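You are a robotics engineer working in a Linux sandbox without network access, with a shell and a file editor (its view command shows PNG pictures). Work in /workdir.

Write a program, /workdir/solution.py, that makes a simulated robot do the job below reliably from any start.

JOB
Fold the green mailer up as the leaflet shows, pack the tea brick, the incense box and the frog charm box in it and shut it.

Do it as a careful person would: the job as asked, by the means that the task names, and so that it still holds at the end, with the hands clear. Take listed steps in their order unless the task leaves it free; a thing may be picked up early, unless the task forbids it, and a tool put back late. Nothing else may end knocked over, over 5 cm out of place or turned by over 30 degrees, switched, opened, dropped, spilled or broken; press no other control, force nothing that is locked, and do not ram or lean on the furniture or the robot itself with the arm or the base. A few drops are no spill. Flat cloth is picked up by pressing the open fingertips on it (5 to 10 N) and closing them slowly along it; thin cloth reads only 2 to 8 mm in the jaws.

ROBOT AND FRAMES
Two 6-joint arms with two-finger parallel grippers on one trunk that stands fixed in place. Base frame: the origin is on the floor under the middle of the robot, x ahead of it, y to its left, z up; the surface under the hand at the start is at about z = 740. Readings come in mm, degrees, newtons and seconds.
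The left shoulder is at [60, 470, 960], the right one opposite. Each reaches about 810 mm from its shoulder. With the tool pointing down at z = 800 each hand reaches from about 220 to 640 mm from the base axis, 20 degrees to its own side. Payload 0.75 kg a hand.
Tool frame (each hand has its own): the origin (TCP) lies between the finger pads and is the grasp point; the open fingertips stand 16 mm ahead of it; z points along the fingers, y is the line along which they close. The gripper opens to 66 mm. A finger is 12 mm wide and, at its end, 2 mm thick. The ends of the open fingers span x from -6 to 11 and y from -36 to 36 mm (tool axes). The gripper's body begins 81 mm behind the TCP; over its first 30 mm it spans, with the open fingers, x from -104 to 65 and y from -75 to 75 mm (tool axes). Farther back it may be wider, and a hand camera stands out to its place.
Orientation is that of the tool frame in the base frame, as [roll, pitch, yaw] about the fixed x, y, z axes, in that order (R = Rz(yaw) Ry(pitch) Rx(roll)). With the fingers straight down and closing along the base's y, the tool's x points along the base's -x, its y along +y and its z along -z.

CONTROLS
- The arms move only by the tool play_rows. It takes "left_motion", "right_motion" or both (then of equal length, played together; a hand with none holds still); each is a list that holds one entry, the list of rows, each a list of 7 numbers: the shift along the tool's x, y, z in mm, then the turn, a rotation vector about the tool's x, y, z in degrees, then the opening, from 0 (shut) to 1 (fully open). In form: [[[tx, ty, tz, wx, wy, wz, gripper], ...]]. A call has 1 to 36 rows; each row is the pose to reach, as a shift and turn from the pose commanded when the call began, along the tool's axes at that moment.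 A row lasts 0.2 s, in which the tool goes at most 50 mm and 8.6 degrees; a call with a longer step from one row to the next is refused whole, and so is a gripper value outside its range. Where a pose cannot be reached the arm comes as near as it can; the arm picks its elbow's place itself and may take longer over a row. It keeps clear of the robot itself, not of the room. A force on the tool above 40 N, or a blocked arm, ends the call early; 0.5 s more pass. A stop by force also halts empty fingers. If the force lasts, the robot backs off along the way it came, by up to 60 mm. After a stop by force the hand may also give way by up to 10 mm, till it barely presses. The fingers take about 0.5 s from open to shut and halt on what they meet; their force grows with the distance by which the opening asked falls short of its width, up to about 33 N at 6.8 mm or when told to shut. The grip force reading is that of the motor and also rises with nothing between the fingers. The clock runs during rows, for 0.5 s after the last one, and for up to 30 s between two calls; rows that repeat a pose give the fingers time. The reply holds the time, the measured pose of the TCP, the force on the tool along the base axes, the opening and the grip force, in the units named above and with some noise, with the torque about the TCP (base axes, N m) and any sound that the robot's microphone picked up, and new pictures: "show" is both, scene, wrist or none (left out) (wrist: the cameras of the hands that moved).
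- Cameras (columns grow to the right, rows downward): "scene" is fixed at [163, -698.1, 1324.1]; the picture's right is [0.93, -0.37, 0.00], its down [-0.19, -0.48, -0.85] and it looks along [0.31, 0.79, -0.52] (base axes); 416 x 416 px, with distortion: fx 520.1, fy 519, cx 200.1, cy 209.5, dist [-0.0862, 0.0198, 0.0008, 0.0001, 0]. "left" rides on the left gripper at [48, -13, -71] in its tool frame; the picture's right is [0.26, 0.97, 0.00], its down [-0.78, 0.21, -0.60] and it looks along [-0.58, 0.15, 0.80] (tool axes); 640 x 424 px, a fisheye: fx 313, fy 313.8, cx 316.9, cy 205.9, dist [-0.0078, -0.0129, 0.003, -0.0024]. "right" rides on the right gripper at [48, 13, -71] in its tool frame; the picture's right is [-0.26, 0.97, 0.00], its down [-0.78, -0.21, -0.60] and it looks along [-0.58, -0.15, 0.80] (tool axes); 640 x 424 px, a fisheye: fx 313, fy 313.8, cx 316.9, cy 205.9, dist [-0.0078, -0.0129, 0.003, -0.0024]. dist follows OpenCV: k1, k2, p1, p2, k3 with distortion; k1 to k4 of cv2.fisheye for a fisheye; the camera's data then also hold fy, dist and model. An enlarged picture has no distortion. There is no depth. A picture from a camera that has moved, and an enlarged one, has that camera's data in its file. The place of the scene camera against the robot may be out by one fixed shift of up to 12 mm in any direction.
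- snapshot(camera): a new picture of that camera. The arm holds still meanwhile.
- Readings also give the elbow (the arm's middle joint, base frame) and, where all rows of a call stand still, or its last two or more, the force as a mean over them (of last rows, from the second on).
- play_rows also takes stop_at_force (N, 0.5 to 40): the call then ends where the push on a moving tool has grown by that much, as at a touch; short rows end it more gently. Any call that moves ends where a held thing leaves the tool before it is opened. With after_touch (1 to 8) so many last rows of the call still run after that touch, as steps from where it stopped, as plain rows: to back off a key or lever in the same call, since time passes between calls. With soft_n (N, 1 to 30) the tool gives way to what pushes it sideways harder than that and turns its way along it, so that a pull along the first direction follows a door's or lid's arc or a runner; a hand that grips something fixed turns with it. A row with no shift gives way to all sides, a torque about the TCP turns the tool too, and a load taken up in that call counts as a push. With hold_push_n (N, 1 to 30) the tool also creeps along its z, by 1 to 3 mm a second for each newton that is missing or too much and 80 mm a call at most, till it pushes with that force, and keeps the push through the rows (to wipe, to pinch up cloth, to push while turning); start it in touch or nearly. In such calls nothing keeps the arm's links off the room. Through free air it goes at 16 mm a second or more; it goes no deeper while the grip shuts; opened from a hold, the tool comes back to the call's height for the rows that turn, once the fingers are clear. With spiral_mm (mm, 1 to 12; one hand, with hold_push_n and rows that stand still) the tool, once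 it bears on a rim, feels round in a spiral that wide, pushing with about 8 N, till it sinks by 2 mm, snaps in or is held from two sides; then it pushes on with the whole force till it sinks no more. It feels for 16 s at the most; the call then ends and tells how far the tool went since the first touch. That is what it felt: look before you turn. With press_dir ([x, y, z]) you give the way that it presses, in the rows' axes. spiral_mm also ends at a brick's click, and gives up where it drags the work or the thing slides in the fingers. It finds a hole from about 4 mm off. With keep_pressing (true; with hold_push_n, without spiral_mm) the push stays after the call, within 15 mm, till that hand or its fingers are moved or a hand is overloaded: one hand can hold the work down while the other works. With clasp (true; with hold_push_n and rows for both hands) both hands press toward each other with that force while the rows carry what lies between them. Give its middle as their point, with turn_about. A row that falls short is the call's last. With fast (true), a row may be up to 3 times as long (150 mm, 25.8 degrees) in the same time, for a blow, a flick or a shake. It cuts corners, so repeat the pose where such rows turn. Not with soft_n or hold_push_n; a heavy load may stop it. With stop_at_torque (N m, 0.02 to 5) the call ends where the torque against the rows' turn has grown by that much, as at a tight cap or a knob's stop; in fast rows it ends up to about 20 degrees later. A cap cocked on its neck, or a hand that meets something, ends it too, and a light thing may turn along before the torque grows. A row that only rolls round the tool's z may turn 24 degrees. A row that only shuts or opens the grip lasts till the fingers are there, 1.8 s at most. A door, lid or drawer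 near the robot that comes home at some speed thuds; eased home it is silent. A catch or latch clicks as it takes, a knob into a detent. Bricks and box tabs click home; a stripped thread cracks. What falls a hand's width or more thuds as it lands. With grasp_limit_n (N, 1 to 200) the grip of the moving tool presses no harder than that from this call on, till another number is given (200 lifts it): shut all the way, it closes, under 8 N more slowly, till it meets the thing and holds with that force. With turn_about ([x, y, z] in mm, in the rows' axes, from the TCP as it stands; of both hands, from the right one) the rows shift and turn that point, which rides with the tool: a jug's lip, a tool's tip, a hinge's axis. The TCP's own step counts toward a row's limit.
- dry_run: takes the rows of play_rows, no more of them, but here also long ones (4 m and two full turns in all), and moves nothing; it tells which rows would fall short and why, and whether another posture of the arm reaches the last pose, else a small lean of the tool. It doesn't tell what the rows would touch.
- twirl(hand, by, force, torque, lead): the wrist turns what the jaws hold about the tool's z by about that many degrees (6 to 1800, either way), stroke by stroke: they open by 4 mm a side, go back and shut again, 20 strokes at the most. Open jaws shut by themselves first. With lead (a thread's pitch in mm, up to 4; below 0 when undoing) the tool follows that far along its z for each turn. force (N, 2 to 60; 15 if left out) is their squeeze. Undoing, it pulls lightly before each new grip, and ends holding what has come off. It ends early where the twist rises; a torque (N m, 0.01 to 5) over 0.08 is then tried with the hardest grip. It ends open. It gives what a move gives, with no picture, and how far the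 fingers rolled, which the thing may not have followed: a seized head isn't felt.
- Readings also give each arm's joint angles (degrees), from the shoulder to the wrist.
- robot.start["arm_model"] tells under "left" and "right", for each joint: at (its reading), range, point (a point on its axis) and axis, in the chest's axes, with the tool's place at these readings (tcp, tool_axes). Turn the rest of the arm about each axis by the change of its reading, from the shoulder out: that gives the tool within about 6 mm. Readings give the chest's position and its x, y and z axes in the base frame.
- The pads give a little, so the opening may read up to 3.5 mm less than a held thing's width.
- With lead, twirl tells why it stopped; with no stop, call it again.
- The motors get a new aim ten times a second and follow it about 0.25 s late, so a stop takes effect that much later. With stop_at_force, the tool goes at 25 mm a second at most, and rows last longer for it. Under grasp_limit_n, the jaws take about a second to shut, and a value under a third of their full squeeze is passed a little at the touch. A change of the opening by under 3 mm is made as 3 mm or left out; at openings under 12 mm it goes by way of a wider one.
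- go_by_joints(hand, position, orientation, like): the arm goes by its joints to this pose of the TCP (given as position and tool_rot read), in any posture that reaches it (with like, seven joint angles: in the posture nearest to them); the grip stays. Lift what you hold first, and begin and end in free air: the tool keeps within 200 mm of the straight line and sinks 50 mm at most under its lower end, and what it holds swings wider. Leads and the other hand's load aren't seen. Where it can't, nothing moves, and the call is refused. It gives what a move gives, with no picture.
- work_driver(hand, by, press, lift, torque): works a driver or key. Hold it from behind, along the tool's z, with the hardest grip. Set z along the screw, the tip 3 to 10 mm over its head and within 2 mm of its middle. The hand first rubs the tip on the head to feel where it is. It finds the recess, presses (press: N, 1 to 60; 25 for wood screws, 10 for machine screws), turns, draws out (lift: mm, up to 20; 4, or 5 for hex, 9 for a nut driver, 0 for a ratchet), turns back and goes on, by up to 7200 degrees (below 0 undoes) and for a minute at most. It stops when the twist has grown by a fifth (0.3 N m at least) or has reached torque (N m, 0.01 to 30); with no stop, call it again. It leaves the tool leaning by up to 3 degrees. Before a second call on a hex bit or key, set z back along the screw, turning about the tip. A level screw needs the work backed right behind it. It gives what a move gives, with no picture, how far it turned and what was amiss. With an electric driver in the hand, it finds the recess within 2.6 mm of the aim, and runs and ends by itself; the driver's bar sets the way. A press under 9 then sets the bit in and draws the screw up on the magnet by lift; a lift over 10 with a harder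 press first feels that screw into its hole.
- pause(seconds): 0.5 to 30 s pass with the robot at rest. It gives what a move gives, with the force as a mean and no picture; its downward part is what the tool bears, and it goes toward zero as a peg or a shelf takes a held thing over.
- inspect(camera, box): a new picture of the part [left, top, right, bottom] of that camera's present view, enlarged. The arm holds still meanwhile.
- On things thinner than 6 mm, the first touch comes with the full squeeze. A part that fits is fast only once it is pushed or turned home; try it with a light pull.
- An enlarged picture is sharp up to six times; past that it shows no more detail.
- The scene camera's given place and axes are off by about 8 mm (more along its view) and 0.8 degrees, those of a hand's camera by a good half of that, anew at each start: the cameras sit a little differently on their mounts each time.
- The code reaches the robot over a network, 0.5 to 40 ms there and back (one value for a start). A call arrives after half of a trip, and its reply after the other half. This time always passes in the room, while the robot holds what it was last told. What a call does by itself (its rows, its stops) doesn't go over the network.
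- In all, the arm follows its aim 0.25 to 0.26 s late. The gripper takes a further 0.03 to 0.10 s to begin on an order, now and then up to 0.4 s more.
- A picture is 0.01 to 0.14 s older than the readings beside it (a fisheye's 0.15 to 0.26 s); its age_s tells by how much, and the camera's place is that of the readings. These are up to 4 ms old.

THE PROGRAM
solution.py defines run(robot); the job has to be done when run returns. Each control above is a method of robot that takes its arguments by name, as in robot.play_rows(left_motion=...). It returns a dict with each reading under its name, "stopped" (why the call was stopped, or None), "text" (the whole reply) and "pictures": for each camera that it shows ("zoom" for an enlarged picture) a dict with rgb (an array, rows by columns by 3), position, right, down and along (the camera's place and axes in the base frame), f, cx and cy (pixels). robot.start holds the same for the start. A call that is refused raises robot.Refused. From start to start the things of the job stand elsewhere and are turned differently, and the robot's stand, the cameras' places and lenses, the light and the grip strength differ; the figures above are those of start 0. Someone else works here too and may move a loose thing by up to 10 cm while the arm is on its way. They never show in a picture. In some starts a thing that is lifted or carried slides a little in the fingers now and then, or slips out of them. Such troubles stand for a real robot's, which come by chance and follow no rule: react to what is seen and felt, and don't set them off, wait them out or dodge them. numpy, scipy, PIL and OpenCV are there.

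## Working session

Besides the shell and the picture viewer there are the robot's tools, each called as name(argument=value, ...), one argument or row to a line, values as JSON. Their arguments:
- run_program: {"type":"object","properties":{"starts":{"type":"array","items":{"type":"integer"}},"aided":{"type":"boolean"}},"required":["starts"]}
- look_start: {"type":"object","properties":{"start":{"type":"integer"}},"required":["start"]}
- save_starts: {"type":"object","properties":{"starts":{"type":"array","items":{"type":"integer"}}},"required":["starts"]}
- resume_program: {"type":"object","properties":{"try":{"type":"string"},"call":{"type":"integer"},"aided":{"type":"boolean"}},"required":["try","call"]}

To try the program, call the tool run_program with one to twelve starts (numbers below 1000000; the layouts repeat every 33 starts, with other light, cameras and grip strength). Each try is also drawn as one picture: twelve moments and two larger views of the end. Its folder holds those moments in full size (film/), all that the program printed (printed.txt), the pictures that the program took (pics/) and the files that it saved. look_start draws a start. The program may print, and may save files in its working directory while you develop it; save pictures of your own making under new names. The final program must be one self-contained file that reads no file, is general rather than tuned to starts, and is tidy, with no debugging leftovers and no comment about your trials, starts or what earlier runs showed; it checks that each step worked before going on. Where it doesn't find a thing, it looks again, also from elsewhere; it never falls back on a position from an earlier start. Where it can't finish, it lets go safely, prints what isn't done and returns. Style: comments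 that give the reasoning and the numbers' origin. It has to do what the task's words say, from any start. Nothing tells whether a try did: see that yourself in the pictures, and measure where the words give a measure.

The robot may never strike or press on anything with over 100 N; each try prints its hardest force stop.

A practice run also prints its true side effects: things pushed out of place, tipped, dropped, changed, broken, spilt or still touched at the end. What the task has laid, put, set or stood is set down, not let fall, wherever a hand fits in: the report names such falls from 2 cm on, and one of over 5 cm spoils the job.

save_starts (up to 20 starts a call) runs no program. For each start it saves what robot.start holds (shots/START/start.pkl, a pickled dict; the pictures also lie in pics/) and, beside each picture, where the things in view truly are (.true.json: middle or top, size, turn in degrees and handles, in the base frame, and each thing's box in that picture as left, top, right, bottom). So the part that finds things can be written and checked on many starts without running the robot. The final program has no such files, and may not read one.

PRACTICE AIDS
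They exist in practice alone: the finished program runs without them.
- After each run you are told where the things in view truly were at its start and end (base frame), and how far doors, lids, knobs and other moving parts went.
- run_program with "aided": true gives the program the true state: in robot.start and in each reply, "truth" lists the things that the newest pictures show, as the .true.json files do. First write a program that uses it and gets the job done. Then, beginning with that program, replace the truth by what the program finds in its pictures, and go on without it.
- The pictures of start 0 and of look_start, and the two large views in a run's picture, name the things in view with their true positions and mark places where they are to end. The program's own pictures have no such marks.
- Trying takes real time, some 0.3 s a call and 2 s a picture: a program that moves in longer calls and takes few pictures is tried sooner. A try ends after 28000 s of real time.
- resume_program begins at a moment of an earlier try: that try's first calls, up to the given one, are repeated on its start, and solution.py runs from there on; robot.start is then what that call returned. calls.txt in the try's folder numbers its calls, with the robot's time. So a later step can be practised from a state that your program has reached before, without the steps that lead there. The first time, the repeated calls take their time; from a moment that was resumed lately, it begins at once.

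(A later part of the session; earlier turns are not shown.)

```bash
cd /workdir/src
python3 - <<'E'
s=open('e_move.py').read()
s=s.replace("""        count = max(map(len, tracks.values()))
        tracks = {arm: rows + rows[-1:] * (count - len(rows)) for arm, rows in tracks.items()}
        for k in range(count):
""","""        count = max(map(len, tracks.values())) + 3  # the last rows let the arms settle
        tracks = {arm: rows + rows[-1:] * (count - len(rows)) for arm, rows in tracks.items()}
        for k in range(count - 3):
""")
s=s.replace("""            commands[arm], since = [(arm.sent, arm.grip)], arm.goal.copy()
            for arm.goal, grip, arm.push in rows:
                # Friction opposes the way that each joint last went.
                went = np.abs(arm.goal - since) > .08
                arm.heading[went], since[went] = np.sign(arm.goal - since)[went], arm.goal[went]
                commands[arm].append((arm.command(arm.goal), grip))
""","""            commands[arm], since, heading, still = [(arm.sent, arm.grip)], arm.goal.copy(), np.zeros(6), 0
            for q, grip, arm.push in rows:
                # Friction opposes the way that each joint goes. At rest it fades, and a lead kept up against it
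                # would turn into some 10 N on whatever the hand touches.
                still = still + 1 if np.allclose(q, arm.goal, atol=1e-3) else 0
                went = np.abs(q - since) > .05
                heading[went], since[went], arm.goal = np.sign(q - since)[went], q[went], q
                heading *= still < 2
                commands[arm].append((arm.command(q, heading), grip))
""")
open('e_move.py','w').write(s)
s=open('b_arm.py').read()
s=s.replace("self.grip, self.push, self.heading = self.gap / 66, NONE, np.zeros(6)","self.grip, self.push = self.gap / 66, NONE")
s=s.replace("def command(self, q):","def command(self, q, heading):").replace("band * self.heading","band * heading")
s=s.replace("so that the soft arm comes to rest at q and exerts self.push.","so that the soft arm is at q and exerts self.push, its joints going the ways `heading`.")
open('b_arm.py','w').write(s)
s=open('f_job.py').read()
s=s.replace("                    self.play({arm: [(arm.goal, 1, NONE)] * 2})\n","")
open('f_job.py','w').write(s)
s=open('g_fold.py').read()
a=s.index("    def press(self"); b=s.index("    def is_free")
s=s[:a]+'''    def press(self, arms, force):
        """Leans on what lies under the hands till their readings show that force, and none sideways."""
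        for arm in arms:
            arm.goal = arm.q.copy()
        pushes = dict.fromkeys(arms, -force * UP)
        for _ in range(3):
            self.play({arm: [(arm.goal, arm.grip, k * push + (1 - k) * arm.push) for k in (.5, 1)]
                       for arm, push in pushes.items()})
            excess = {arm: arm.force - force * UP for arm in arms}
            self.report('press', *[(self.frame.T @ arm.force).round() for arm in arms])
            if max(map(norm, excess.values())) < 2.5:
                break
            pushes = {arm: push + np.clip(.7 * excess[arm], -4, 4) for arm, push in pushes.items()}

'''+s[b:]
a=s.index("    def scoop(self"); b=s.index("    def behind")
s=s[:a]+'''    def scoop(self, names, edge, axes, top, hold, preload):
        """Lifts the last named panel, which lies flat, by a point of its cut edge. One finger is set on the table
        beside the edge and presses against it, along the panel, so that friction carries the edge up."""
        arm, way, edge = self.own, PANELS[names[-1]][1], vec(*edge, 0)

        def at(point, push=NONE):
            return finger_at(point, axes, -way, 1, push)

        def rise(angle):
            middle = edge + UP * CARD / 2
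            return self.spot(names[-1], middle, dict.fromkeys(names, angle / len(names))) - middle

        def along(angle):
            return way * cos(angle) + UP * sin(angle)

        away = at(edge + rise(top) + 12 * along(top))
        stroke = [at(edge + 6 * way + 60 * UP), at(edge + 6 * way), at(edge + rise(top / 2)), away, away.moved(40 * UP)]
        self.pin(hold, stroke)
        self.locate()
        self.approach(arm, stroke)
        self.go(arm, at(edge + 6 * way + 10 * UP), speed=10)
        self.go(arm, at(edge + 6 * way + UP), at(edge + 6 * way + UP, -4 * UP), speed=2)
        edge_up = edge + (self.where(arm).at - at(NONE).at)[2] * UP
        # The table holds the blank with only a quarter of the holder's force, so the holder pushes back.
        holder = self.aim(self.other)

        def braced(poses):
            self.go_both(poses, [holder.moved(push=holder.push - .7 * (p.push @ way) * way) for p in poses])

        self.go(arm, *(at(edge_up + k * way, -4 * UP - 2 * way) for k in (5, 3.5, 2, .5, -1)))
        self.peek('in')
        braced([at(edge_up - way, -preload * way * k - 2 * UP) for k in (.5, 1, 1)])
        self.peek('loaded')
        touch = edge_up + ((self.where(arm).at - at(edge).at) @ way) * way
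        arm.goal = self.track(arm, [at(touch)])[-1][0]
        lift = 3 * 67 / norm(rise(60))  # the force that bends the crease
        for part in (np.r_[0, .5, 1:12:1.5], steps(12, top / 2, 3), steps(top / 2, top, 3)):
            braced([at(touch + rise(a), lift * min(a / 10, 1) * along(a + 90) - preload * along(a)) for a in part])
            self.peek('up')
        braced([self.aim(arm).moved(push=NONE)] * 2)
        self.go(arm, *stroke[-2:], speed=8)
        self.expect(dict.fromkeys(names, set_after(top / len(names))))
        self.report_view('rest')

'''+s[b:]
a=s.index("    def fold_flat"); b=s.index("    def push_over")
s=s[:a]+s[b:]
s=s.replace("    def report(self, *words):","    def peek(self, tag):\n        pass\n\n    def report(self, *words):")
s=s.replace("self.go(arm, *[self.aim(arm).moved(push=NONE)] * 2)","self.go(arm, self.aim(arm).moved(push=NONE))")
open('g_fold.py','w').write(s)
s=open('dry.py').read()
s=s.replace("    def cheat(s): pass","    def cheat(s): pass\n    def peek(s,t): pass")
open('dry.py','w').write(s)
E
cat > t2.py <<'E'
def trial(b):
    b.scoop(['front'],(-117.8,60),upright(90,-8,5),45,(22,50),9)
E
python3 dry.py t2.py; ST=033/slid ./mk.sh t2.py
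```

```text
Traceback (most recent call last):
  File "/workdir/src/dry.py", line 29, in <module>
    t=time.time(); trial(Dry()); print('cpu %.0f'%(time.time()-t))
                   ~~~~~^^^^^^^
  File "/workdir/tmp/all.py", line 1008, in trial
    b.scoop(['front'],(-117.8,60),upright(90,-8,5),45,(22,50),9)
    ~~~~~~~^^^^^^^^^^^^^^^^^^^^^^^^^^^^^^^^^^^^^^^^^^^^^^^^^^^^^
  File "/workdir/tmp/all.py", line 874, in scoop
    self.approach(arm, stroke)
    ~~~~~~~~~~~~~^^^^^^^^^^^^^
  File "/workdir/tmp/all.py", line 691, in approach
    self.swing(arm, rows[0][0], poses[0].grip)
    ~~~~~~~~~~^^^^^^^^^^^^^^^^^^^^^^^^^^^^^^^^
  File "/workdir/tmp/all.py", line 673, in swing
    raise Trouble(f'no free way for the {arm.name} hand')
Trouble: no free way for the left hand
033_start22 ['slid 84']
```

resume_program(
  try="033_start22",
  call=84,
  aided=true,
)

```text
start 22: the program ran to its end; ended at 191 s after 22 calls; force stops 0; side effects: post box is still touched; picture: runs/035_start22/film.png
truly, at the start (base frame, mm): green mailer middle [340.0, 6.0, 741.0], turned -85.0 degrees; tea brick middle [444.0, 275.0, 748.0], turned 142.0 degrees; green mailer inside top [344.0, 7.0, 743.0], turned -85.0 degrees; incense box middle [358.0, -316.0, 748.0], turned 128.0 degrees; frog charm box middle [476.0, -252.0, 748.0], turned 73.0 degrees; green mailer left back ear middle [413.0, 120.0, 741.0], turned to 0.0 degrees (shut 90.0, open 0.0); green mailer left outer wall middle [329.0, 128.0, 741.0], turned to -0.0 degrees (shut 90.0, open 0.0); green mailer left wall top middle [326.0, 164.0, 741.0], turned to -0.0 degrees (shut 90.0, open 0.0); green mailer left inner wall middle [323.0, 200.0, 741.0], turned to -0.0 degrees (shut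 90.0, open 0.0); green mailer left lid wing middle [496.0, 122.0, 741.0], turned to 0.0 degrees (shut 90.0, open 0.0); green mailer back wall middle [424.0, 14.0, 741.0], turned to -0.0 degrees (shut 90.0, open 0.0); green mailer left front ear middle [248.0, 106.0, 741.0], turned to -0.0 degrees (shut 90.0, open 0.0); green mailer lid middle [506.0, 21.0, 741.0], turned to -0.0 degrees (shut 90.0, open 0.0); green mailer front wall middle [257.0, -1.0, 741.0], turned to 0.0 degrees (shut 90.0, open 0.0); green mailer right inner wall middle [358.0, -188.0, 741.0], turned to -0.0 degrees (shut 90.0, open 0.0); green mailer tuck flap middle [584.0, 28.0, 741.0], turned to -0.0 degrees (shut 90.0, open 0.0)
truly, at the end (base frame, mm): green mailer middle [325.0, 11.0, 741.0], turned -118.0 degrees; tea brick middle [444.0, 275.0, 748.0], turned 142.0 degrees; green mailer inside top [328.0, 9.0, 743.0], turned -118.0 degrees; incense box middle [358.0, -316.0, 748.0], turned 128.0 degrees; frog charm box middle [476.0, -252.0, 748.0], turned 73.0 degrees; green mailer back wall middle [399.0, -29.0, 741.0], turned to 0.0 degrees (shut 90.0, open 0.0); green mailer left back ear middle [448.0, 66.0, 742.0], turned to 0.0 degrees (shut 90.0, open 0.0); green mailer left outer wall middle [382.0, 118.0, 741.0], turned to 0.0 degrees (shut 90.0, open 0.0); green mailer left front ear middle [304.0, 143.0, 751.0], turned to 0.0 degrees (shut 90.0, open 0.0); green mailer left wall top middle [399.0, 151.0, 742.0], turned to 0.2 degrees (shut 90.0, open 0.0); green mailer front wall middle [252.0, 49.0, 752.0], turned to 18.0 degrees (shut 90.0, open 0.0); green mailer lid middle [471.0, -68.0, 741.0], turned to -0.0 degrees (shut 90.0, open 0.0); green mailer left lid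 wing middle [519.0, 22.0, 742.0], turned to 0.0 degrees (shut 90.0, open 0.0); green mailer left inner wall middle [416.0, 182.0, 742.0], turned to -0.0 degrees (shut 90.0, open 0.0); green mailer right back ear middle [347.0, -123.0, 742.0], turned to 0.0 degrees (shut 90.0, open 0.0); green mailer right outer wall middle [267.0, -97.0, 741.0], turned to -0.0 degrees (shut 90.0, open 0.0)
truly, parts that move: green mailer left back ear turns from 90 (shut) to 0 (open) degrees: 0 at the start, 0 to 0 on the way, 0 at the end; green mailer left outer wall turns from 90 (shut) to 0 (open) degrees: -0 at the start, -0 to -0 on the way, 0 at the end; green mailer left wall top turns from 90 (shut) to 0 (open) degrees: -0 at the start, -0 to 0.2 on the way, 0.2 at the end; green mailer left inner wall turns from 90 (shut) to 0 (open) degrees: -0 at the start, -0 to -0 on the way, -0 at the end; green mailer left lid wing turns from 90 (shut) to 0 (open) degrees: 0 at the start, 0 to 0 on the way, 0 at the end; green mailer back wall turns from 90 (shut) to 0 (open) degrees: -0 at the start, -0 to -0 on the way, 0 at the end; green mailer left front ear turns from 90 (shut) to 0 (open) degrees: -0 at the start, -0 to -0 on the way, 0 at the end; green mailer lid turns from 90 (shut) to 0 (open) degrees: -0 at the start, -0 to -0 on the way, -0 at the end
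   press [ 0.  0. 22.]
in at -86.1 62.3 5.7 miss -2.0 2.1 -0.1 F -3 2 2 | o 0.1 -0.1 -0.9 F 2 -1 24 | m 324.4 11.0 -28.1 0.0 
loaded at -83.9 61.3 6.8 miss 0.2 1.1 1.0 F -16 4 1 | o 0.3 -0.3 -0.8 F 10 5 23 | m 324.4 11.0 -28.1 0.0 
up at -83.3 61.2 15.3 miss -0.7 1.0 -3.9 F -14 3 -3 | o 0.3 -0.3 -0.9 F 8 3 22 | m 324.6 11.0 -28.1 0.0 front=7.8
up at -80.3 61.0 27.7 miss -1.5 0.8 -3.9 F -14 2 -1 | o 0.4 -0.5 -0.9 F 6 -3 21 | m 324.6 11.0 -28.1 0.0 front=18.6
up at -65.2 61.0 53.1 miss -1.0 0.8 -0.3 F -13 1 7 | o 0.4 -0.5 -0.8 F 6 -0 20 | m 324.6 10.8 -28.0 0.0 front=44.0
rest own -0,-1,0 oth 0,-0,-1 m 325 11 -28 0 | front=18
```

```bash
cd /workdir/src; cat > t3.py <<'E'
def trial(b):
    b.face(1); b.show()
    C=b.mailer.cloud()[:,:2]; I=[t['centre'][:2] for n,t in b.T.items() if 'box' in n or 'brick' in n]
    for arm in b.arms.values():
        done=0
        for xy,look,lx,ly in(((280,330),-90,0,0),((430,330),0,-20,20),((330,290),-45,20,25),((520,250),-90,-10,10),((270,400),-30,10,0),((380,400),-60,-10,0)):
            p=vec(xy[0],xy[1]*arm.sign,TABLE)
            if np.linalg.norm(C-p[:2],axis=1).min()<25 or min([norm(p[:2]-i) for i in I]+[999])<75 or done>=3: continue
            P=Pose(b.frame.T@(p-b.mailer.origin),rz(-b.mailer.yaw)@upright(look*arm.sign,lx,ly*arm.sign))
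            try: b.approach(arm,[P.moved(60*UP),P])
            except Trouble as e: continue
            done+=1
            b.go(arm,P.moved(12*UP)); b.go(arm,P.moved(1*UP),speed=2); arm.goal=arm.q.copy()
            for f in((0,0,-4),(0,0,-12),(0,0,-20),(5,0,-20),(-5,0,-20),(0,5,-20),(0,-5,-20),(0,0,-12),(0,0,-4)):
                b.play({arm:[(arm.goal,0,vec(*f))]})
            b.lift_off(arm)
        b.park(arm); print(done)
E
ST=025/cal ./mk.sh t3.py
```

```text
025_start14 ['cal 55']
025_start22 ['cal 55']
025_start9 ['cal 55']
```

resume_program(
  try="025_start14",
  call=55,
  aided=true,
)

```text
start 14: the program ran to its end; ended at 271 s after 87 calls; force stops 0; side effects: none; picture: runs/036_start14/film.png
truly, at the start (base frame, mm): green mailer middle [336.0, 28.0, 741.0], turned -83.0 degrees; tea brick middle [613.0, 257.0, 748.0], turned -56.0 degrees; green mailer inside top [340.0, 29.0, 743.0], turned -83.0 degrees; incense box middle [611.0, -247.0, 748.0], turned 165.0 degrees; frog charm box middle [409.0, -309.0, 748.0], turned 163.0 degrees; green mailer left outer wall middle [320.0, 149.0, 741.0], turned to -0.0 degrees (shut 90.0, open 0.0); green mailer left wall top middle [316.0, 186.0, 741.0], turned to -0.0 degrees (shut 90.0, open 0.0); green mailer left back ear middle [404.0, 145.0, 741.0], turned to 0.0 degrees (shut 90.0, open 0.0); green mailer left inner wall middle [311.0, 221.0, 741.0], turned to -0.0 degrees (shut 90.0, open 0.0); green mailer left front ear middle [240.0, 124.0, 741.0], turned to -0.0 degrees (shut 90.0, open 0.0); green mailer back wall middle [420.0, 39.0, 741.0], turned to -0.0 degrees (shut 90.0, open 0.0); green mailer front wall middle [253.0, 17.0, 741.0], turned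 to 0.0 degrees (shut 90.0, open 0.0); green mailer left lid wing middle [487.0, 150.0, 741.0], turned to 0.0 degrees (shut 90.0, open 0.0); green mailer right inner wall middle [361.0, -165.0, 741.0], turned to -0.0 degrees (shut 90.0, open 0.0); green mailer right wall top middle [357.0, -129.0, 741.0], turned to -0.0 degrees (shut 90.0, open 0.0); green mailer lid middle [501.0, 50.0, 741.0], turned to -0.0 degrees (shut 90.0, open 0.0)
truly, at the end (base frame, mm): green mailer middle [336.0, 28.0, 741.0], turned -83.0 degrees; tea brick middle [613.0, 257.0, 748.0], turned -56.0 degrees; green mailer inside top [340.0, 29.0, 743.0], turned -83.0 degrees; incense box middle [611.0, -247.0, 748.0], turned 165.0 degrees; frog charm box middle [409.0, -309.0, 748.0], turned 163.0 degrees; small yellow cup middle [360.0, -500.0, 759.0], turned -90.0 degrees; white mug lid middle [345.0, 490.0, 755.0], turned -90.0 degrees; steel infuser middle [345.0, 580.0, 760.0], turned -90.0 degrees; small teal cup middle [450.0, -500.0, 759.0], turned -90.0 degrees; clear cover middle [490.0, 565.0, 796.0], turned -90.0 degrees; stepped side middle [475.0, -590.0, 811.0], turned -90.0 degrees; green mailer left inner wall middle [311.0, 221.0, 741.0], turned to -0.0 degrees (shut 90.0, open 0.0); small black cup middle [310.0, -700.0, 759.0], turned -90.0 degrees; stepped side middle [475.0, -660.0, 811.0], turned -90.0 degrees; board rest middle [475.0, -625.0, 749.0], turned -90.0 degrees; green mailer left wall top middle [316.0, 186.0, 741.0], turned to -0.0 degrees (shut 90.0, open 0.0)
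truly, parts that move: green mailer left outer wall turns from 90 (shut) to 0 (open) degrees: -0 at the start, -0 to -0 on the way, -0 at the end; green mailer left wall top turns from 90 (shut) to 0 (open) degrees: -0 at the start, -0 to -0 on the way, -0 at the end; green mailer left back ear turns from 90 (shut) to 0 (open) degrees: 0 at the start, 0 to 0 on the way, 0 at the end; green mailer left inner wall turns from 90 (shut) to 0 (open) degrees: -0 at the start, -0 to -0 on the way, -0 at the end; green mailer left front ear turns from 90 (shut) to 0 (open) degrees: -0 at the start, -0 to -0 on the way, -0 at the end; green mailer back wall turns from 90 (shut) to 0 (open) degrees: -0 at the start, -0 to -0 on the way, -0 at the end; green mailer front wall turns from 90 (shut) to 0 (open) degrees: 0 at the start, 0 to 0 on the way, 0 at the end; green mailer left lid wing turns from 90 (shut) to 0 (open) degrees: 0 at the start, 0 to 0 on the way, 0 at the end
3
3
```

resume_program(
  try="025_start9",
  call=55,
  aided=true,
)

```text
start 9: the program ran to its end; ended at 265 s after 87 calls; force stops 0; side effects: none; picture: runs/037_start9/film.png
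truly, at the start (base frame, mm): green mailer middle [341.0, -35.0, 741.0], turned -89.0 degrees; tea brick middle [485.0, 315.0, 748.0], turned 140.0 degrees; green mailer inside top [345.0, -35.0, 743.0], turned -89.0 degrees; incense box middle [612.0, -179.0, 748.0], turned 156.0 degrees; frog charm box middle [458.0, -210.0, 748.0], turned -148.0 degrees; green mailer left front ear middle [256.0, 70.0, 741.0], turned to -0.0 degrees (shut 90.0, open 0.0); green mailer left outer wall middle [338.0, 87.0, 741.0], turned to -0.0 degrees (shut 90.0, open 0.0); green mailer left wall top middle [337.0, 124.0, 741.0], turned to -0.0 degrees (shut 90.0, open 0.0); green mailer left inner wall middle [336.0, 160.0, 741.0], turned to -0.0 degrees (shut 90.0, open 0.0); green mailer right front ear middle [261.0, -144.0, 741.0], turned to -0.0 degrees (shut 90.0, open 0.0); green mailer front wall middle [257.0, -37.0, 741.0], turned to -0.0 degrees (shut 90.0, open 0.0); green mailer right outer wall middle [344.0, -157.0, 741.0], turned to -0.0 degrees (shut 90.0, open 0.0); green mailer left back ear middle [421.0, 74.0, 741.0], turned to 0.0 degrees (shut 90.0, open 0.0); green mailer right wall top middle [345.0, -194.0, 741.0], turned to -0.0 degrees (shut 90.0, open 0.0); green mailer right inner wall middle [346.0, -230.0, 741.0], turned to -0.0 degrees (shut 90.0, open 0.0); green mailer right back ear middle [426.0, -140.0, 741.0], turned to 0.0 degrees (shut 90.0, open 0.0)
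truly, at the end (base frame, mm): green mailer middle [341.0, -35.0, 741.0], turned -89.0 degrees; tea brick middle [485.0, 315.0, 748.0], turned 140.0 degrees; green mailer inside top [345.0, -35.0, 743.0], turned -89.0 degrees; incense box middle [612.0, -179.0, 748.0], turned 156.0 degrees; frog charm box middle [458.0, -210.0, 748.0], turned -148.0 degrees; small yellow cup middle [410.0, -450.0, 759.0], turned -90.0 degrees; white mug lid middle [395.0, 540.0, 755.0], turned -90.0 degrees; steel infuser middle [395.0, 630.0, 760.0], turned -90.0 degrees; small teal cup middle [500.0, -450.0, 759.0], turned -90.0 degrees; small black cup middle [360.0, -650.0, 759.0], turned -90.0 degrees; stepped side middle [525.0, -540.0, 811.0], turned -90.0 degrees; green mailer right inner wall middle [346.0, -230.0, 741.0], turned to -0.0 degrees (shut 90.0, open 0.0); clear cover middle [540.0, 615.0, 796.0], turned -90.0 degrees; stepped side middle [525.0, -610.0, 811.0], turned -90.0 degrees; board rest middle [525.0, -575.0, 749.0], turned -90.0 degrees; green mailer right wall top middle [345.0, -194.0, 741.0], turned to -0.0 degrees (shut 90.0, open 0.0)
truly, parts that move: green mailer left front ear turns from 90 (shut) to 0 (open) degrees: -0 at the start, -0 to -0 on the way, -0 at the end; green mailer left outer wall turns from 90 (shut) to 0 (open) degrees: -0 at the start, -0 to -0 on the way, -0 at the end; green mailer left wall top turns from 90 (shut) to 0 (open) degrees: -0 at the start, -0 to -0 on the way, -0 at the end; green mailer left inner wall turns from 90 (shut) to 0 (open) degrees: -0 at the start, -0 to -0 on the way, -0 at the end; green mailer right front ear turns from 90 (shut) to 0 (open) degrees: -0 at the start, -0 to -0 on the way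, -0 at the end; green mailer front wall turns from 90 (shut) to 0 (open) degrees: -0 at the start, -0 to -0 on the way, -0 at the end; green mailer right outer wall turns from 90 (shut) to 0 (open) degrees: -0 at the start, -0 to -0 on the way, -0 at the end; green mailer left back ear turns from 90 (shut) to 0 (open) degrees: 0 at the start, 0 to 0 on the way, 0 at the end
3
3
```

```bash
cd /workdir; cat > tmp/kp.py <<'E'
import sys
exec(open('/workdir/dev/env2.py').read())
st=pickle.load(open('/workdir/shots/22/start.pkl','rb')); A={1:Arm(st,'left'),-1:Arm(st,'right')}
np.set_printoptions(precision=2,suppress=True,linewidth=200,floatmode='fixed',sign=' ')
for run in sys.argv[1:]:
 L=load(run)
 for k in(1,-1):
  G=[];last=None
  for d in L:
    if d['control']!='play_rows': continue
    s=d['arm'][k]; a=A[k]; tcp,_,pts,ax=a.chain(s['q'])
    if not s['push'].any(): last=None; continue
    if last is None: G.append([])
    last=1
    F=np.array(d[a.name+'_wrist_force']); T=np.array(d[a.name+'_ft_torque'])
    tau=-(np.cross(ax,tcp-pts)@F/1000+ax@T); a.push=NONE; sag=a.command(s['q'],np.zeros(6))-s['q']
    G[-1].append(np.r_[s['sent']-s['q']-sag,tau,-F-s['push'],s['push'],s['q']-s['goal']])
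  G=[np.array(g) for g in G]; D=np.vstack([g-g.mean(0) for g in G]); 
  kp=(D[:,:6]*D[:,6:12]).sum(0)/(D[:,:6]**2).sum(0)
  print(run,k,'kp',kp,'res',(D[:,6:12]-kp*D[:,:6]).std(0))
  for g in G: print('    offset deg',(g[:,:6]-g[:,6:12]/kp).mean(0),'dF',g[:,12:15].mean(0).round(1))
print(G[0][:,12:])
E
python3 tmp/kp.py 036 037
```

```text
036 1 kp [ 2.71  3.66  5.68  0.66  2.07  0.03] res [ 0.38  0.64  0.62  0.27  0.34  0.04]
    offset deg [-0.01  0.05 -0.08  0.23 -0.13 -1.27] dF [-2.20  2.20  2.10]
    offset deg [ 0.13  0.22 -0.06  0.72 -0.01  0.38] dF [-4.20  3.00  3.80]
    offset deg [ 0.08  0.00  0.03  0.70 -0.03  3.13] dF [-0.80  0.70 -0.80]
036 -1 kp [ 2.61  4.02  7.20  0.92  2.52  0.07] res [ 0.35  0.88  1.03  0.19  0.30  0.04]
    offset deg [-0.02  0.27 -0.02 -0.11  0.12  0.09] dF [-1.50  0.40  5.00]
    offset deg [ 0.09  0.25  0.12  0.21 -0.09  1.03] dF [ 0.10 -0.30 -0.10]
    offset deg [-0.01  0.31  0.19  0.17 -0.08 -0.66] dF [-5.60 -2.70  2.60]
037 1 kp [ 2.55  3.99  6.63  0.87  2.32  0.05] res [ 0.32  0.76  0.69  0.22  0.33  0.03]
    offset deg [-0.20  0.33  0.08  0.16 -0.14 -0.06] dF [-2.40  0.00  7.60]
    offset deg [-0.16  0.09  0.12  0.11 -0.07  1.34] dF [-0.40 -1.40 -2.10]
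    offset deg [ 0.06  0.25  0.11  0.03 -0.04  0.09] dF [-0.40  0.30  2.90]
037 -1 kp [ 2.60  3.63  6.12  0.13  2.24  0.03] res [ 0.35  0.73  0.75  0.25  0.29  0.04]
    offset deg [-0.01  0.12  0.04  0.24 -0.07  0.35] dF [-1.20 -1.00  5.10]
    offset deg [ 0.06  0.30 -0.09  4.20  0.03  1.44] dF [-5.40 -2.60  5.30]
    offset deg [-0.04  0.38  0.18  0.30 -0.28 -0.07] dF [-0.20 -0.20  9.10]
[[ -0.50  -1.20   3.30   0.00   0.00  -4.00   0.05   0.05  -0.02  -0.24  -0.01   0.29]
 [  0.40   0.40  10.30   0.00   0.00 -12.00   0.04   0.27   0.01  -0.03  -0.00   0.19]
 [ -0.90  -2.00   5.20   0.00   0.00 -20.00  -0.01   0.30   0.09  -0.01  -0.01  -0.10]
 [  0.10   0.40   2.00   5.00   0.00 -20.00  -0.02   0.30   0.11  -0.01  -0.08  -0.10]
 [ -4.30  -2.70   2.80  -5.00   0.00 -20.00   0.02   0.29   0.14   0.02  -0.09  -0.10]
 [ -0.30  -1.00   1.70   0.00   5.00 -20.00   0.11   0.28   0.16  -0.30  -0.18   0.30]
 [ -3.80  -1.40   8.80   0.00  -5.00 -20.00   0.02   0.26   0.21  -0.01  -0.20  -0.02]
 [ -2.70  -2.60   7.40   0.00   0.00 -12.00  -0.01   0.25   0.21   0.10  -0.20  -0.20]
 [  1.60   1.30   4.50   0.00   0.00  -4.00   0.04   0.26   0.13  -0.11   0.42  -0.09]]
```

```bash
cd /workdir/src; sed -i 's/torque \/ vec(2.5, 3.4, 4, 1.3, 1.4, .5)/torque \/ vec(2.6, 3.8, 6.2, 1.1, 2.2, .5)/' b_arm.py
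python3 - <<'E'
s=open('g_fold.py').read()
a=s.index("    def scoop(self"); b=s.index("    def peek")
s=s[:a]+'''    def choose(self, arm, strokes):
        """Of the named strokes, the one that leaves the arm most room at its joints and from the deck."""
        def room(stroke):
            ease, rows = self.rehearse(arm, stroke)
            return min([ease] + [deck_distance(hand_points(*arm.pose(q), grip)) + 5 for q, grip, _ in (rows or [])[::2]])
        return max(strokes, key=lambda name: room(strokes[name]))

    def rim(self, flap, angle, height=0.):
        """The flap's edge, on its outer face, with the creases bent by `angle` in all."""
        return self.spot(flap.panel, vec(*flap.edge, height), dict.fromkeys(flap.creases, angle / len(flap.creases)))

    def scoop(self, flap, top, hold, preload):
        """Lifts a flap that lies flat. One finger is set on the table beside its cut edge and presses against that,
        along the card, so that friction carries the edge up."""
        arm, way, edge = self.own, flap.way, vec(*flap.edge, 0)

        def rise(angle):
            return self.rim(flap, angle, CARD / 2) - self.rim(flap, 0, CARD / 2)

        def at(point, push=NONE):
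            return finger_at(point, axes, -way, 1, push)

        path = [edge + 6 * way + 60 * UP, edge + 6 * way, edge + rise(top / 2), edge + rise(top) + 12 * flap.along(top)]
        path.append(path[-1] + 40 * UP)
        strokes = {look: [finger_at(point, flap.tool(look, 8), -way) for point in path] for look in (90, -90)}
        look = self.choose(arm, strokes)
        axes, stroke = flap.tool(look, 8), strokes[look]
        self.pin(hold, stroke)
        self.locate()
        self.approach(arm, stroke)
        self.go(arm, at(edge + 6 * way + 10 * UP), speed=10)
        self.go(arm, at(edge + 6 * way - UP), at(edge + 6 * way, -6 * UP), speed=2)
        level = edge + (self.where(arm).at - at(NONE).at)[2] * UP
        # The table holds the blank with only a quarter of the holder's force, so the holder pushes back.
        holder = self.aim(self.other)

        def braced(poses):
            self.go_both(poses, [holder.moved(push=holder.push - .7 * (p.push @ way) * way) for p in poses])

        self.go(arm, *(at(level + k * way, -6 * UP - 3 * way) for k in (5, 3.5, 2, .5, -1)))
        self.peek('in')
        braced([at(level - way, -preload * way * k - 4 * UP) for k in (.5, 1, 1)])
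        self.peek('loaded')
        touch = level + ((self.where(arm).at - at(edge).at) @ way) * way
        arm.goal = self.track(arm, [at(touch)])[-1][0]
        lever = norm(rise(60))
        angles = np.cumsum(np.minimum(np.arange(60) / 3, 4)) * 57.3 / lever  # a gentle start, then 4 mm a row
        for part in np.array_split([*angles[angles < top], top], 2):
            braced([at(touch + rise(a), flap.moment / lever * min(a / 10, 1) * flap.along(a + 90) - preload * flap.along(a))
                    for a in part])
            self.peek('up')
        braced([self.aim(arm).moved(push=NONE)] * 2)
        self.go(arm, *stroke[-2:], speed=8)
        self.bent(flap, top)

    def bent(self, flap, top):
        self.expect(dict.fromkeys(flap.creases, set_after(top / len(flap.creases))))
        self.report_view('rest')

    def behind(self, flap, look, angle, lean, depth, grip):
        """A finger behind the flap, its tip `depth` past the edge. Till the flap leans away from the finger, its
        edge bears on the finger's face: the pad, or with the jaws shut the flank, which tapers by 25 degrees."""
        face = 90 - lean + (0 if grip else 25)
        tip = self.rim(flap, angle) - depth * flap.along(max(face, angle))
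        tip[2] = max(tip[2], 6)
        return finger_at(tip, flap.tool(look, lean), -flap.way, grip)

    def push_over(self, flap, top, hold, looks, table):
        """Pushes a flap that is already raised further over, to `top`, and follows it back. The table gives the
        hand's lean, depth and opening for some angles."""
        rest = sum(map(self.fold, flap.creases))
        clear = len(flap.creases) * set_after(top / len(flap.creases)) - 20
        first = max(rest - 12, 10)
        angles = [first, *steps(first, top, 4), *steps(top, clear, 6)]
        strokes = {}
        for look in looks:
            poses = [self.behind(flap, look, a, *(np.interp(a, table[0], row) for row in table[1:])) for a in angles]
            start = poses[0].moved(10 * flap.way)
            strokes[look] = [start.moved(50 * UP), start, *poses, poses[-1].moved(50 * UP)]
        look = self.choose(self.own, strokes)
        stroke, turning = strokes[look], 3 + np.argmax(angles)
        self.report('look', look)
        if hold:
            self.pin(hold, stroke)
        self.locate()
        self.approach(self.own, stroke)
        self.go(self.own, *stroke[1:turning // 2], speed=12)
        self.peek('half')
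        self.go(self.own, *stroke[turning // 2:turning], speed=12)
        self.peek('over')
        self.report_view('pushed')
        self.go(self.own, *stroke[turning:])
        self.bent(flap, top)

'''+s[b:]
s=s.replace("def pin(self, point, stroke, force=22)","def pin(self, point, stroke, force=24)")
s=s.replace("self.press(self.arms.values(), 20)","self.press(list(self.arms.values()), 20)")
open('g_fold.py','w').write(s)
s=open('c_card.py').read()
s=s.replace('''class Mailer:''','''class Flap:
    """Creases that are bent together, and the point of a panel's cut edge by which they are worked."""

    def __init__(self, creases, panel, edge, moment):
        self.creases, self.panel, self.edge, self.moment = creases, panel, edge, moment
        self.way = PANELS[panel][1]

    def along(self, angle):
        """The way from the crease to the edge, when the flap is bent by `angle`."""
        return self.way * cos(angle) + UP * sin(angle)

    def tool(self, look, lean):
        """A hand that looks `look` degrees to the left of the flap's way, and leans that way."""
        return turn(np.cross(UP, self.way) * lean) @ upright(atan2(self.way[1], self.way[0]) + look)


class Mailer:''')
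open('c_card.py','w').write(s)
E
cat > t2.py <<'E'
FRONT=Flap(['front'],'front',(-117.8,45),200); BACK=Flap(['back'],'tuck',(TUCK_END,0),200)
def trial(b):
    for _ in range(3):
        b.slide(350,0,-45); b.locate(); b.show('slid')
        if abs(b.mailer.yaw+45)<3: break
    b.mark('slid'); b.face(1)
    b.scoop(FRONT,45,(22,35),11)
    b.face(-1); b.lift_off(b.own); b.scoop(BACK,60,(0,0),5.5); b.mark('scooped')
    b.push_over(BACK,163,(0,-150),range(0,360,45),[(105,135,165),(35,10,0),(14,125,165),(0,0,0)]); b.mark('back')
    b.face(1); b.lift_off(b.own)
    b.push_over(FRONT,163,(10,-60),(90,-90),[(60,110,135,165),(8,18,28,35),(14,14,14,14),(1,.45,.45,.45)]); b.mark('front')
E
python3 dry.py t2.py
```

```text
slid       left ease/deck/hand/table [33 68 50 78] right ease/deck/hand/table [33 34 50 77]
rest       left ease/deck/hand/table [36 29 38 80] right ease/deck/hand/table [ 2 61 50 15]
rest       right ease/deck/hand/table [  0 114  34  15] left ease/deck/hand/table [39 76 50 72]Traceback (most recent call last):
  File "/workdir/src/dry.py", line 29, in <module>
    t=time.time(); trial(Dry()); print('cpu %.0f'%(time.time()-t))
                   ~~~~~^^^^^^^
  File "/workdir/tmp/all.py", line 1051, in trial
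    b.push_over(BACK,163,(0,-150),range(0,360,45),[(105,135,165),(35,10,0),(14,125,165),(0,0,0)]); b.mark('back')
    ~~~~~~~~~~~^^^^^^^^^^^^^^^^^^^^^^^^^^^^^^^^^^^^^^^^^^^^^^^^^^^^^^^^^^^^^^^^^^^^^^^^^^^^^^^^^^
  File "/workdir/tmp/all.py", line 954, in push_over
    self.pin(hold, stroke)
    ~~~~~~~~^^^^^^^^^^^^^^
  File "/workdir/tmp/all.py", line 802, in pin
    avoid = np.vstack([self.sweep(self.own, stroke), self.standing()])
                       ~~~~~~~~~~^^^^^^^^^^^^^^^^^^
  File "/workdir/tmp/all.py", line 716, in sweep
    raise Trouble(f'the {arm.name} hand cannot make its stroke')
Trouble: the right hand cannot make its stroke
```

```bash
cd /workdir/src; python3 - <<'E'
s=open('c_card.py').read()
s=s.replace('''    def tool(self, look, lean):
        """A hand that looks `look` degrees to the left of the flap's way, and leans that way."""
        return turn(np.cross(UP, self.way) * lean) @ upright(atan2(self.way[1], self.way[0]) + look)
''','''    def tool(self, stance, lean):
        """A hand that leans the flap's way. The stance tells how far it looks, and leans, to the left of that."""
        look, aside = stance
        return turn(np.cross(UP, self.way) * lean) @ rz(atan2(self.way[1], self.way[0])) @ upright(look, 0, aside)
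''')
open('c_card.py','w').write(s)
s=open('g_fold.py').read()
s=s.replace("for look in (90, -90)}","for look in itertools.product((90, -90), (0, 10, -10))}")
s=s.replace("        for look in looks:\n","        for look in itertools.product(looks, (0, 12, -12, 24, -24)):\n")
s=s.replace("return max(strokes, key=lambda name: room(strokes[name]))","return max(strokes, key=lambda stance: min(room(strokes[stance]), 32) - abs(stance[1]) / 5)")
open('g_fold.py','w').write(s)
E
python3 dry.py t2.py
```

```text
slid       left ease/deck/hand/table [33 68 50 78] right ease/deck/hand/table [33 34 50 77]
rest       left ease/deck/hand/table [36 29 38 80] right ease/deck/hand/table [ 2 61 50 15]
rest       right ease/deck/hand/table [  0 114  34  15] left ease/deck/hand/table [39 76 50 72]
pushed     left ease/deck/hand/table [39 76 50 72] right ease/deck/hand/table [29 52 40 81]
rest       right ease/deck/hand/table [ 41  56  42 100]Traceback (most recent call last):
  File "/workdir/src/dry.py", line 29, in <module>
    t=time.time(); trial(Dry()); print('cpu %.0f'%(time.time()-t))
                   ~~~~~^^^^^^^
  File "/workdir/tmp/all.py", line 1054, in trial
    b.push_over(FRONT,163,(10,-60),(90,-90),[(60,110,135,165),(8,18,28,35),(14,14,14,14),(1,.45,.45,.45)]); b.mark('front')
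    ~~~~~~~~~~~^^^^^^^^^^^^^^^^^^^^^^^^^^^^^^^^^^^^^^^^^^^^^^^^^^^^^^^^^^^^^^^^^^^^^^^^^^^^^^^^^^^^^^^^^^^
  File "/workdir/tmp/all.py", line 955, in push_over
    self.pin(hold, stroke)
    ~~~~~~~~^^^^^^^^^^^^^^
  File "/workdir/tmp/all.py", line 815, in pin
    raise Trouble('no place to hold the blank')
Trouble: no place to hold the blank
```

```bash
cd /workdir/src; python3 - <<'E'
s=open('g_fold.py').read()
a=s.index("    def pin(self"); b=s.index("    def press")
s=s[:a]+'''    def pin(self, points, stroke, shapes=(), force=24):
        """The other hand pins the blank to the table, at the first of the points where it is clear of the own
        hand's stroke and of the shapes that the card will take."""
        clouds = [self.mailer.changed({self.key(name): fold for name, fold in shape.items()}).cloud() for shape in shapes]
        avoid = np.vstack([self.sweep(self.own, stroke), self.standing(), *(c[c[:, 2] > TABLE + 8] for c in clouds)])
        if self.other.push.any():
            self.lift_off(self.other)
        self.stand_back(self.own)
        for point in points:
            for pose in self.free_poses(self.other, vec(*point, CARD), avoid):
                down = [pose.moved(height * UP) for height in (50, 12, 0)]
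                if self.is_free(self.other, down):
                    self.report('pin', point, pose.axes[:, 2])
                    self.approach(self.other, down)
                    self.go(self.other, down[1], speed=10)
                    self.go(self.other, down[2], speed=2)
                    self.press([self.other], force)
                    return
        raise Trouble('no place to hold the blank')

'''+s[b:]
s=s.replace("""        if hold:
            self.pin(hold, stroke)
""","""        if hold:
            self.pin(hold, stroke, [dict.fromkeys(flap.creases, a / len(flap.creases)) for a in steps(rest, top + 6, 15)])
""")
open('g_fold.py','w').write(s)
E
sed -i 's/(22,35),11/[(22,35)],11/; s/(0,0),5.5/[(0,0)],5.5/; s/163,(0,-150)/163,[(0,-150)]/; s/163,(10,-60)/163,[(25,-60),(25,-80),(25,-105),(10,-130),(0,-150)]/' t2.py; python3 dry.py t2.py;  ST=025/cal ./mk.sh t2.py
```

```text
slid       left ease/deck/hand/table [33 68 50 78] right ease/deck/hand/table [33 34 50 77]
rest       left ease/deck/hand/table [36 29 38 80] right ease/deck/hand/table [ 2 61 50 14]
rest       right ease/deck/hand/table [  0 114  34  14] left ease/deck/hand/table [38 76 50 71]
pushed     left ease/deck/hand/table [37 76 50 39] right ease/deck/hand/table [29 52 40 81]
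rest       right ease/deck/hand/table [ 41  56  40 100]Traceback (most recent call last):
  File "/workdir/src/dry.py", line 29, in <module>
    t=time.time(); trial(Dry()); print('cpu %.0f'%(time.time()-t))
                   ~~~~~^^^^^^^
  File "/workdir/tmp/all.py", line 1058, in trial
    b.push_over(FRONT,163,[(25,-60),(25,-80),(25,-105),(10,-130),(0,-150)],(90,-90),[(60,110,135,165),(8,18,28,35),(14,14,14,14),(1,.45,.45,.45)]); b.mark('front')
    ~~~~~~~~~~~^^^^^^^^^^^^^^^^^^^^^^^^^^^^^^^^^^^^^^^^^^^^^^^^^^^^^^^^^^^^^^^^^^^^^^^^^^^^^^^^^^^^^^^^^^^^^^^^^^^^^^^^^^^^^^^^^^^^^^^^^^^^^^^^^^^
  File "/workdir/tmp/all.py", line 959, in push_over
    self.pin(hold, stroke, [dict.fromkeys(flap.creases, a / len(flap.creases)) for a in steps(rest, top + 6, 15)])
    ~~~~~~~~^^^^^^^^^^^^^^^^^^^^^^^^^^^^^^^^^^^^^^^^^^^^^^^^^^^^^^^^^^^^^^^^^^^^^^^^^^^^^^^^^^^^^^^^^^^^^^^^^^^^^^
  File "/workdir/tmp/all.py", line 819, in pin
    raise Trouble('no place to hold the blank')
Trouble: no place to hold the blank
025_start14 ['cal 55']
025_start22 ['cal 55']
025_start9 ['cal 55']
```

```bash
cd /workdir/src; sed -i 's/for look in itertools.product((90, -90), (0, 10, -10))/for look in itertools.product((90, -90), (0, 12, -12, 24, -24))/' g_fold.py
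cat > t2.py <<'E'
FRONT=Flap(['front'],'front',(-117.8,-55),200); BACK=Flap(['back'],'tuck',(TUCK_END,-35),200)
def trial(b):
    for _ in range(3):
        b.slide(350,0,-45); b.locate(); b.show('slid')
        if abs(b.mailer.yaw+45)<3: break
    b.mark('slid'); b.face(-1)
    b.scoop(FRONT,45,[(22,-60)],11)
    b.scoop(BACK,60,[(0,-45)],5.5); b.mark('scooped')
    b.push_over(BACK,163,[(0,-145),(0,-152)],range(0,360,45),[(105,135,165),(35,10,0),(14,125,165),(0,0,0)]); b.mark('back')
    b.push_over(FRONT,163,[(0,-145),(10,-152)],(90,-90),[(60,110,135,165),(8,18,28,35),(14,14,14,14),(1,.45,.45,.45)]); b.mark('front')
E
sed -i 's/    def report(s,\*w): pass/    def report(s,*w): w[0] in("pin","look") and print("  ",*w)/' dry.py; python3 dry.py t2.py;  ST=025/cal ./mk.sh t2.py
```

```text
slid       left ease/deck/hand/table [33 68 50 78] right ease/deck/hand/table [33 34 50 77]
   pin (22, -60) [ 0.   0.6 -0.8]
rest       right ease/deck/hand/table [25 35 19 54] left ease/deck/hand/table [ 23 177  50  29]
   pin (0, -45) [ 0.2  0.  -1. ]
rest       left ease/deck/hand/table [23 64 23 29] right ease/deck/hand/table [36 86 22 54]
   look (180, 24)
   pin (0, -145) [ 0.3  0.6 -0.7]
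pushed     left ease/deck/hand/table [ 3 64 50 14] right ease/deck/hand/table [30 58 50 70]
rest       right ease/deck/hand/table [33 60 50 78]
   look (90, -24)
   pin (0, -145) [ 0.3  0.5 -0.8]
pushed     left ease/deck/hand/table [  1 177  50  14] right ease/deck/hand/table [26 34 26 39]
rest       right ease/deck/hand/table [27 68 31 47]
cpu 8025_start14 ['cal 55']
025_start22 ['cal 55']
025_start9 ['cal 55']
```

resume_program(
  try="025_start22",
  call=55,
  aided=true,
)

```text
start 22: the program ran to its end; ended at 135 s after 11 calls; force stops 1, the hardest at 44 N; side effects: post box right side is still touched; post box left side is still touched; picture: runs/038_start22/film.png
truly, at the start (base frame, mm): green mailer middle [340.0, 6.0, 741.0], turned -85.0 degrees; tea brick middle [444.0, 275.0, 748.0], turned 142.0 degrees; green mailer inside top [344.0, 7.0, 743.0], turned -85.0 degrees; incense box middle [358.0, -316.0, 748.0], turned 128.0 degrees; frog charm box middle [476.0, -252.0, 748.0], turned 73.0 degrees; green mailer left back ear middle [413.0, 120.0, 741.0], turned to 0.0 degrees (shut 90.0, open 0.0); green mailer left outer wall middle [329.0, 128.0, 741.0], turned to -0.0 degrees (shut 90.0, open 0.0); green mailer left wall top middle [326.0, 164.0, 741.0], turned to -0.0 degrees (shut 90.0, open 0.0); green mailer left inner wall middle [323.0, 200.0, 741.0], turned to -0.0 degrees (shut 90.0, open 0.0); green mailer left lid wing middle [496.0, 122.0, 741.0], turned to 0.0 degrees (shut 90.0, open 0.0); green mailer back wall middle [424.0, 14.0, 741.0], turned to -0.0 degrees (shut 90.0, open 0.0); green mailer left front ear middle [248.0, 106.0, 741.0], turned to -0.0 degrees (shut 90.0, open 0.0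); green mailer lid middle [506.0, 21.0, 741.0], turned to -0.0 degrees (shut 90.0, open 0.0); green mailer front wall middle [257.0, -1.0, 741.0], turned to 0.0 degrees (shut 90.0, open 0.0); green mailer right inner wall middle [358.0, -188.0, 741.0], turned to -0.0 degrees (shut 90.0, open 0.0); green mailer tuck flap middle [584.0, 28.0, 741.0], turned to -0.0 degrees (shut 90.0, open 0.0)
truly, at the end (base frame, mm): green mailer middle [346.0, 4.0, 741.0], turned -97.0 degrees; tea brick middle [444.0, 275.0, 748.0], turned 142.0 degrees; green mailer inside top [350.0, 3.0, 743.0], turned -97.0 degrees; incense box middle [358.0, -316.0, 748.0], turned 128.0 degrees; frog charm box middle [476.0, -252.0, 748.0], turned 73.0 degrees; green mailer right outer wall middle [331.0, -117.0, 741.0], turned to -0.0 degrees (shut 90.0, open 0.0); green mailer left outer wall middle [361.0, 125.0, 741.0], turned to -0.0 degrees (shut 90.0, open 0.0); green mailer right wall top middle [327.0, -154.0, 742.0], turned to 0.2 degrees (shut 90.0, open 0.0); green mailer left wall top middle [365.0, 162.0, 742.0], turned to 0.3 degrees (shut 90.0, open 0.0); green mailer right front ear middle [251.0, -92.0, 742.0], turned to 0.0 degrees (shut 90.0, open 0.0); green mailer right inner wall middle [322.0, -189.0, 742.0], turned to 0.0 degrees (shut 90.0, open 0.0); green mailer left back ear middle [441.0, 100.0, 742.0], turned to 0.0 degrees (shut 90.0, open 0.0); green mailer left inner wall middle [370.0, 197.0, 742.0], turned to 0.0 degrees (shut 90.0, open 0.0); green mailer left front ear middle [277.0, 120.0, 742.0], turned to 0.0 degrees (shut 90.0, open 0.0); green mailer right back ear middle [415.0, -113.0, 742.0], turned to 0.0 degrees (shut 90.0, open 0.0); green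 mailer back wall middle [430.0, -6.0, 742.0], turned to 0.0 degrees (shut 90.0, open 0.0)
truly, parts that move: green mailer left back ear turns from 90 (shut) to 0 (open) degrees: 0 at the start, 0 to 0 on the way, 0 at the end; green mailer left outer wall turns from 90 (shut) to 0 (open) degrees: -0 at the start, -0 to -0 on the way, -0 at the end; green mailer left wall top turns from 90 (shut) to 0 (open) degrees: -0 at the start, -0 to 0.3 on the way, 0.3 at the end; green mailer left inner wall turns from 90 (shut) to 0 (open) degrees: -0 at the start, -0 to -0 on the way, 0 at the end; green mailer left lid wing turns from 90 (shut) to 0 (open) degrees: 0 at the start, 0 to 0 on the way, 0 at the end; green mailer back wall turns from 90 (shut) to 0 (open) degrees: -0 at the start, -0 to -0 on the way, 0 at the end; green mailer left front ear turns from 90 (shut) to 0 (open) degrees: -0 at the start, -0 to -0 on the way, 0 at the end; green mailer lid turns from 90 (shut) to 0 (open) degrees: -0 at the start, -0 to -0 on the way, -0 at the end
   press [ 3. -5. 17.] [-0. -2. 18.]
   press [-0.  3. 15.] [ 1.  2. 20.]
   press [-0. -1. 21.] [-1. -0. 15.]
! 63 ['stops so far: 1, the hardest at 44 N', 'stopped in row 8 (left hand): the force on the tool passed its limit at 44 N (the readings are from after the stop); the commanded pose is now the measured one']
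FAIL 65 Trouble('a move was cut short: stopped in row 8 (left hand): the force on the tool passed its limit at 44 N (the readings are from after the stop); the commanded pose is now the measured one') ['trial:1052', 'slide:868', 'go_both:651', 'play:645']
ERR own 0,0,0 oth 0,0,0 m 346 4 -7 0 |
```

```bash
cd /workdir; cat runs/038*/printed.txt | cut -c1-200 | head -40; dev/v.sh 4 400 'v*'
```

```text
   press [ 3. -5. 17.] [-0. -2. 18.]
   press [-0.  3. 15.] [ 1.  2. 20.]
   press [-0. -1. 21.] [-1. -0. 15.]
! 63 ['stops so far: 1, the hardest at 44 N', 'stopped in row 8 (left hand): the force on the tool passed its limit at 44 N (the readings are from after the stop); the commanded pose is now the measur
FAIL 65 Trouble('a move was cut short: stopped in row 8 (left hand): the force on the tool passed its limit at 44 N (the readings are from after the stop); the commanded pose is now the measured one')
ERR own 0,0,0 oth 0,0,0 m 346 4 -7 0 | 
```

```bash
cd /workdir/src; python3 - <<'E'
s=open('g_fold.py').read()
s=s.replace("""        self.go_both(*([s[0]] for s in strokes), speed=2)
        self.press(list(self.arms.values()), 20)
""","""        self.go_both(*([s[0].moved(-2 * UP), s[0].moved(push=-13 * UP)] for s in strokes), speed=2)
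""")
s=s.replace("        self.report('slide', *[arm.force.round() for arm in self.arms.values()])\n","")
open('g_fold.py','w').write(s)
E
ST=025/cal ./mk.sh t2.py
```

```text
025_start14 ['cal 55']
025_start22 ['cal 55']
025_start9 ['cal 55']
```

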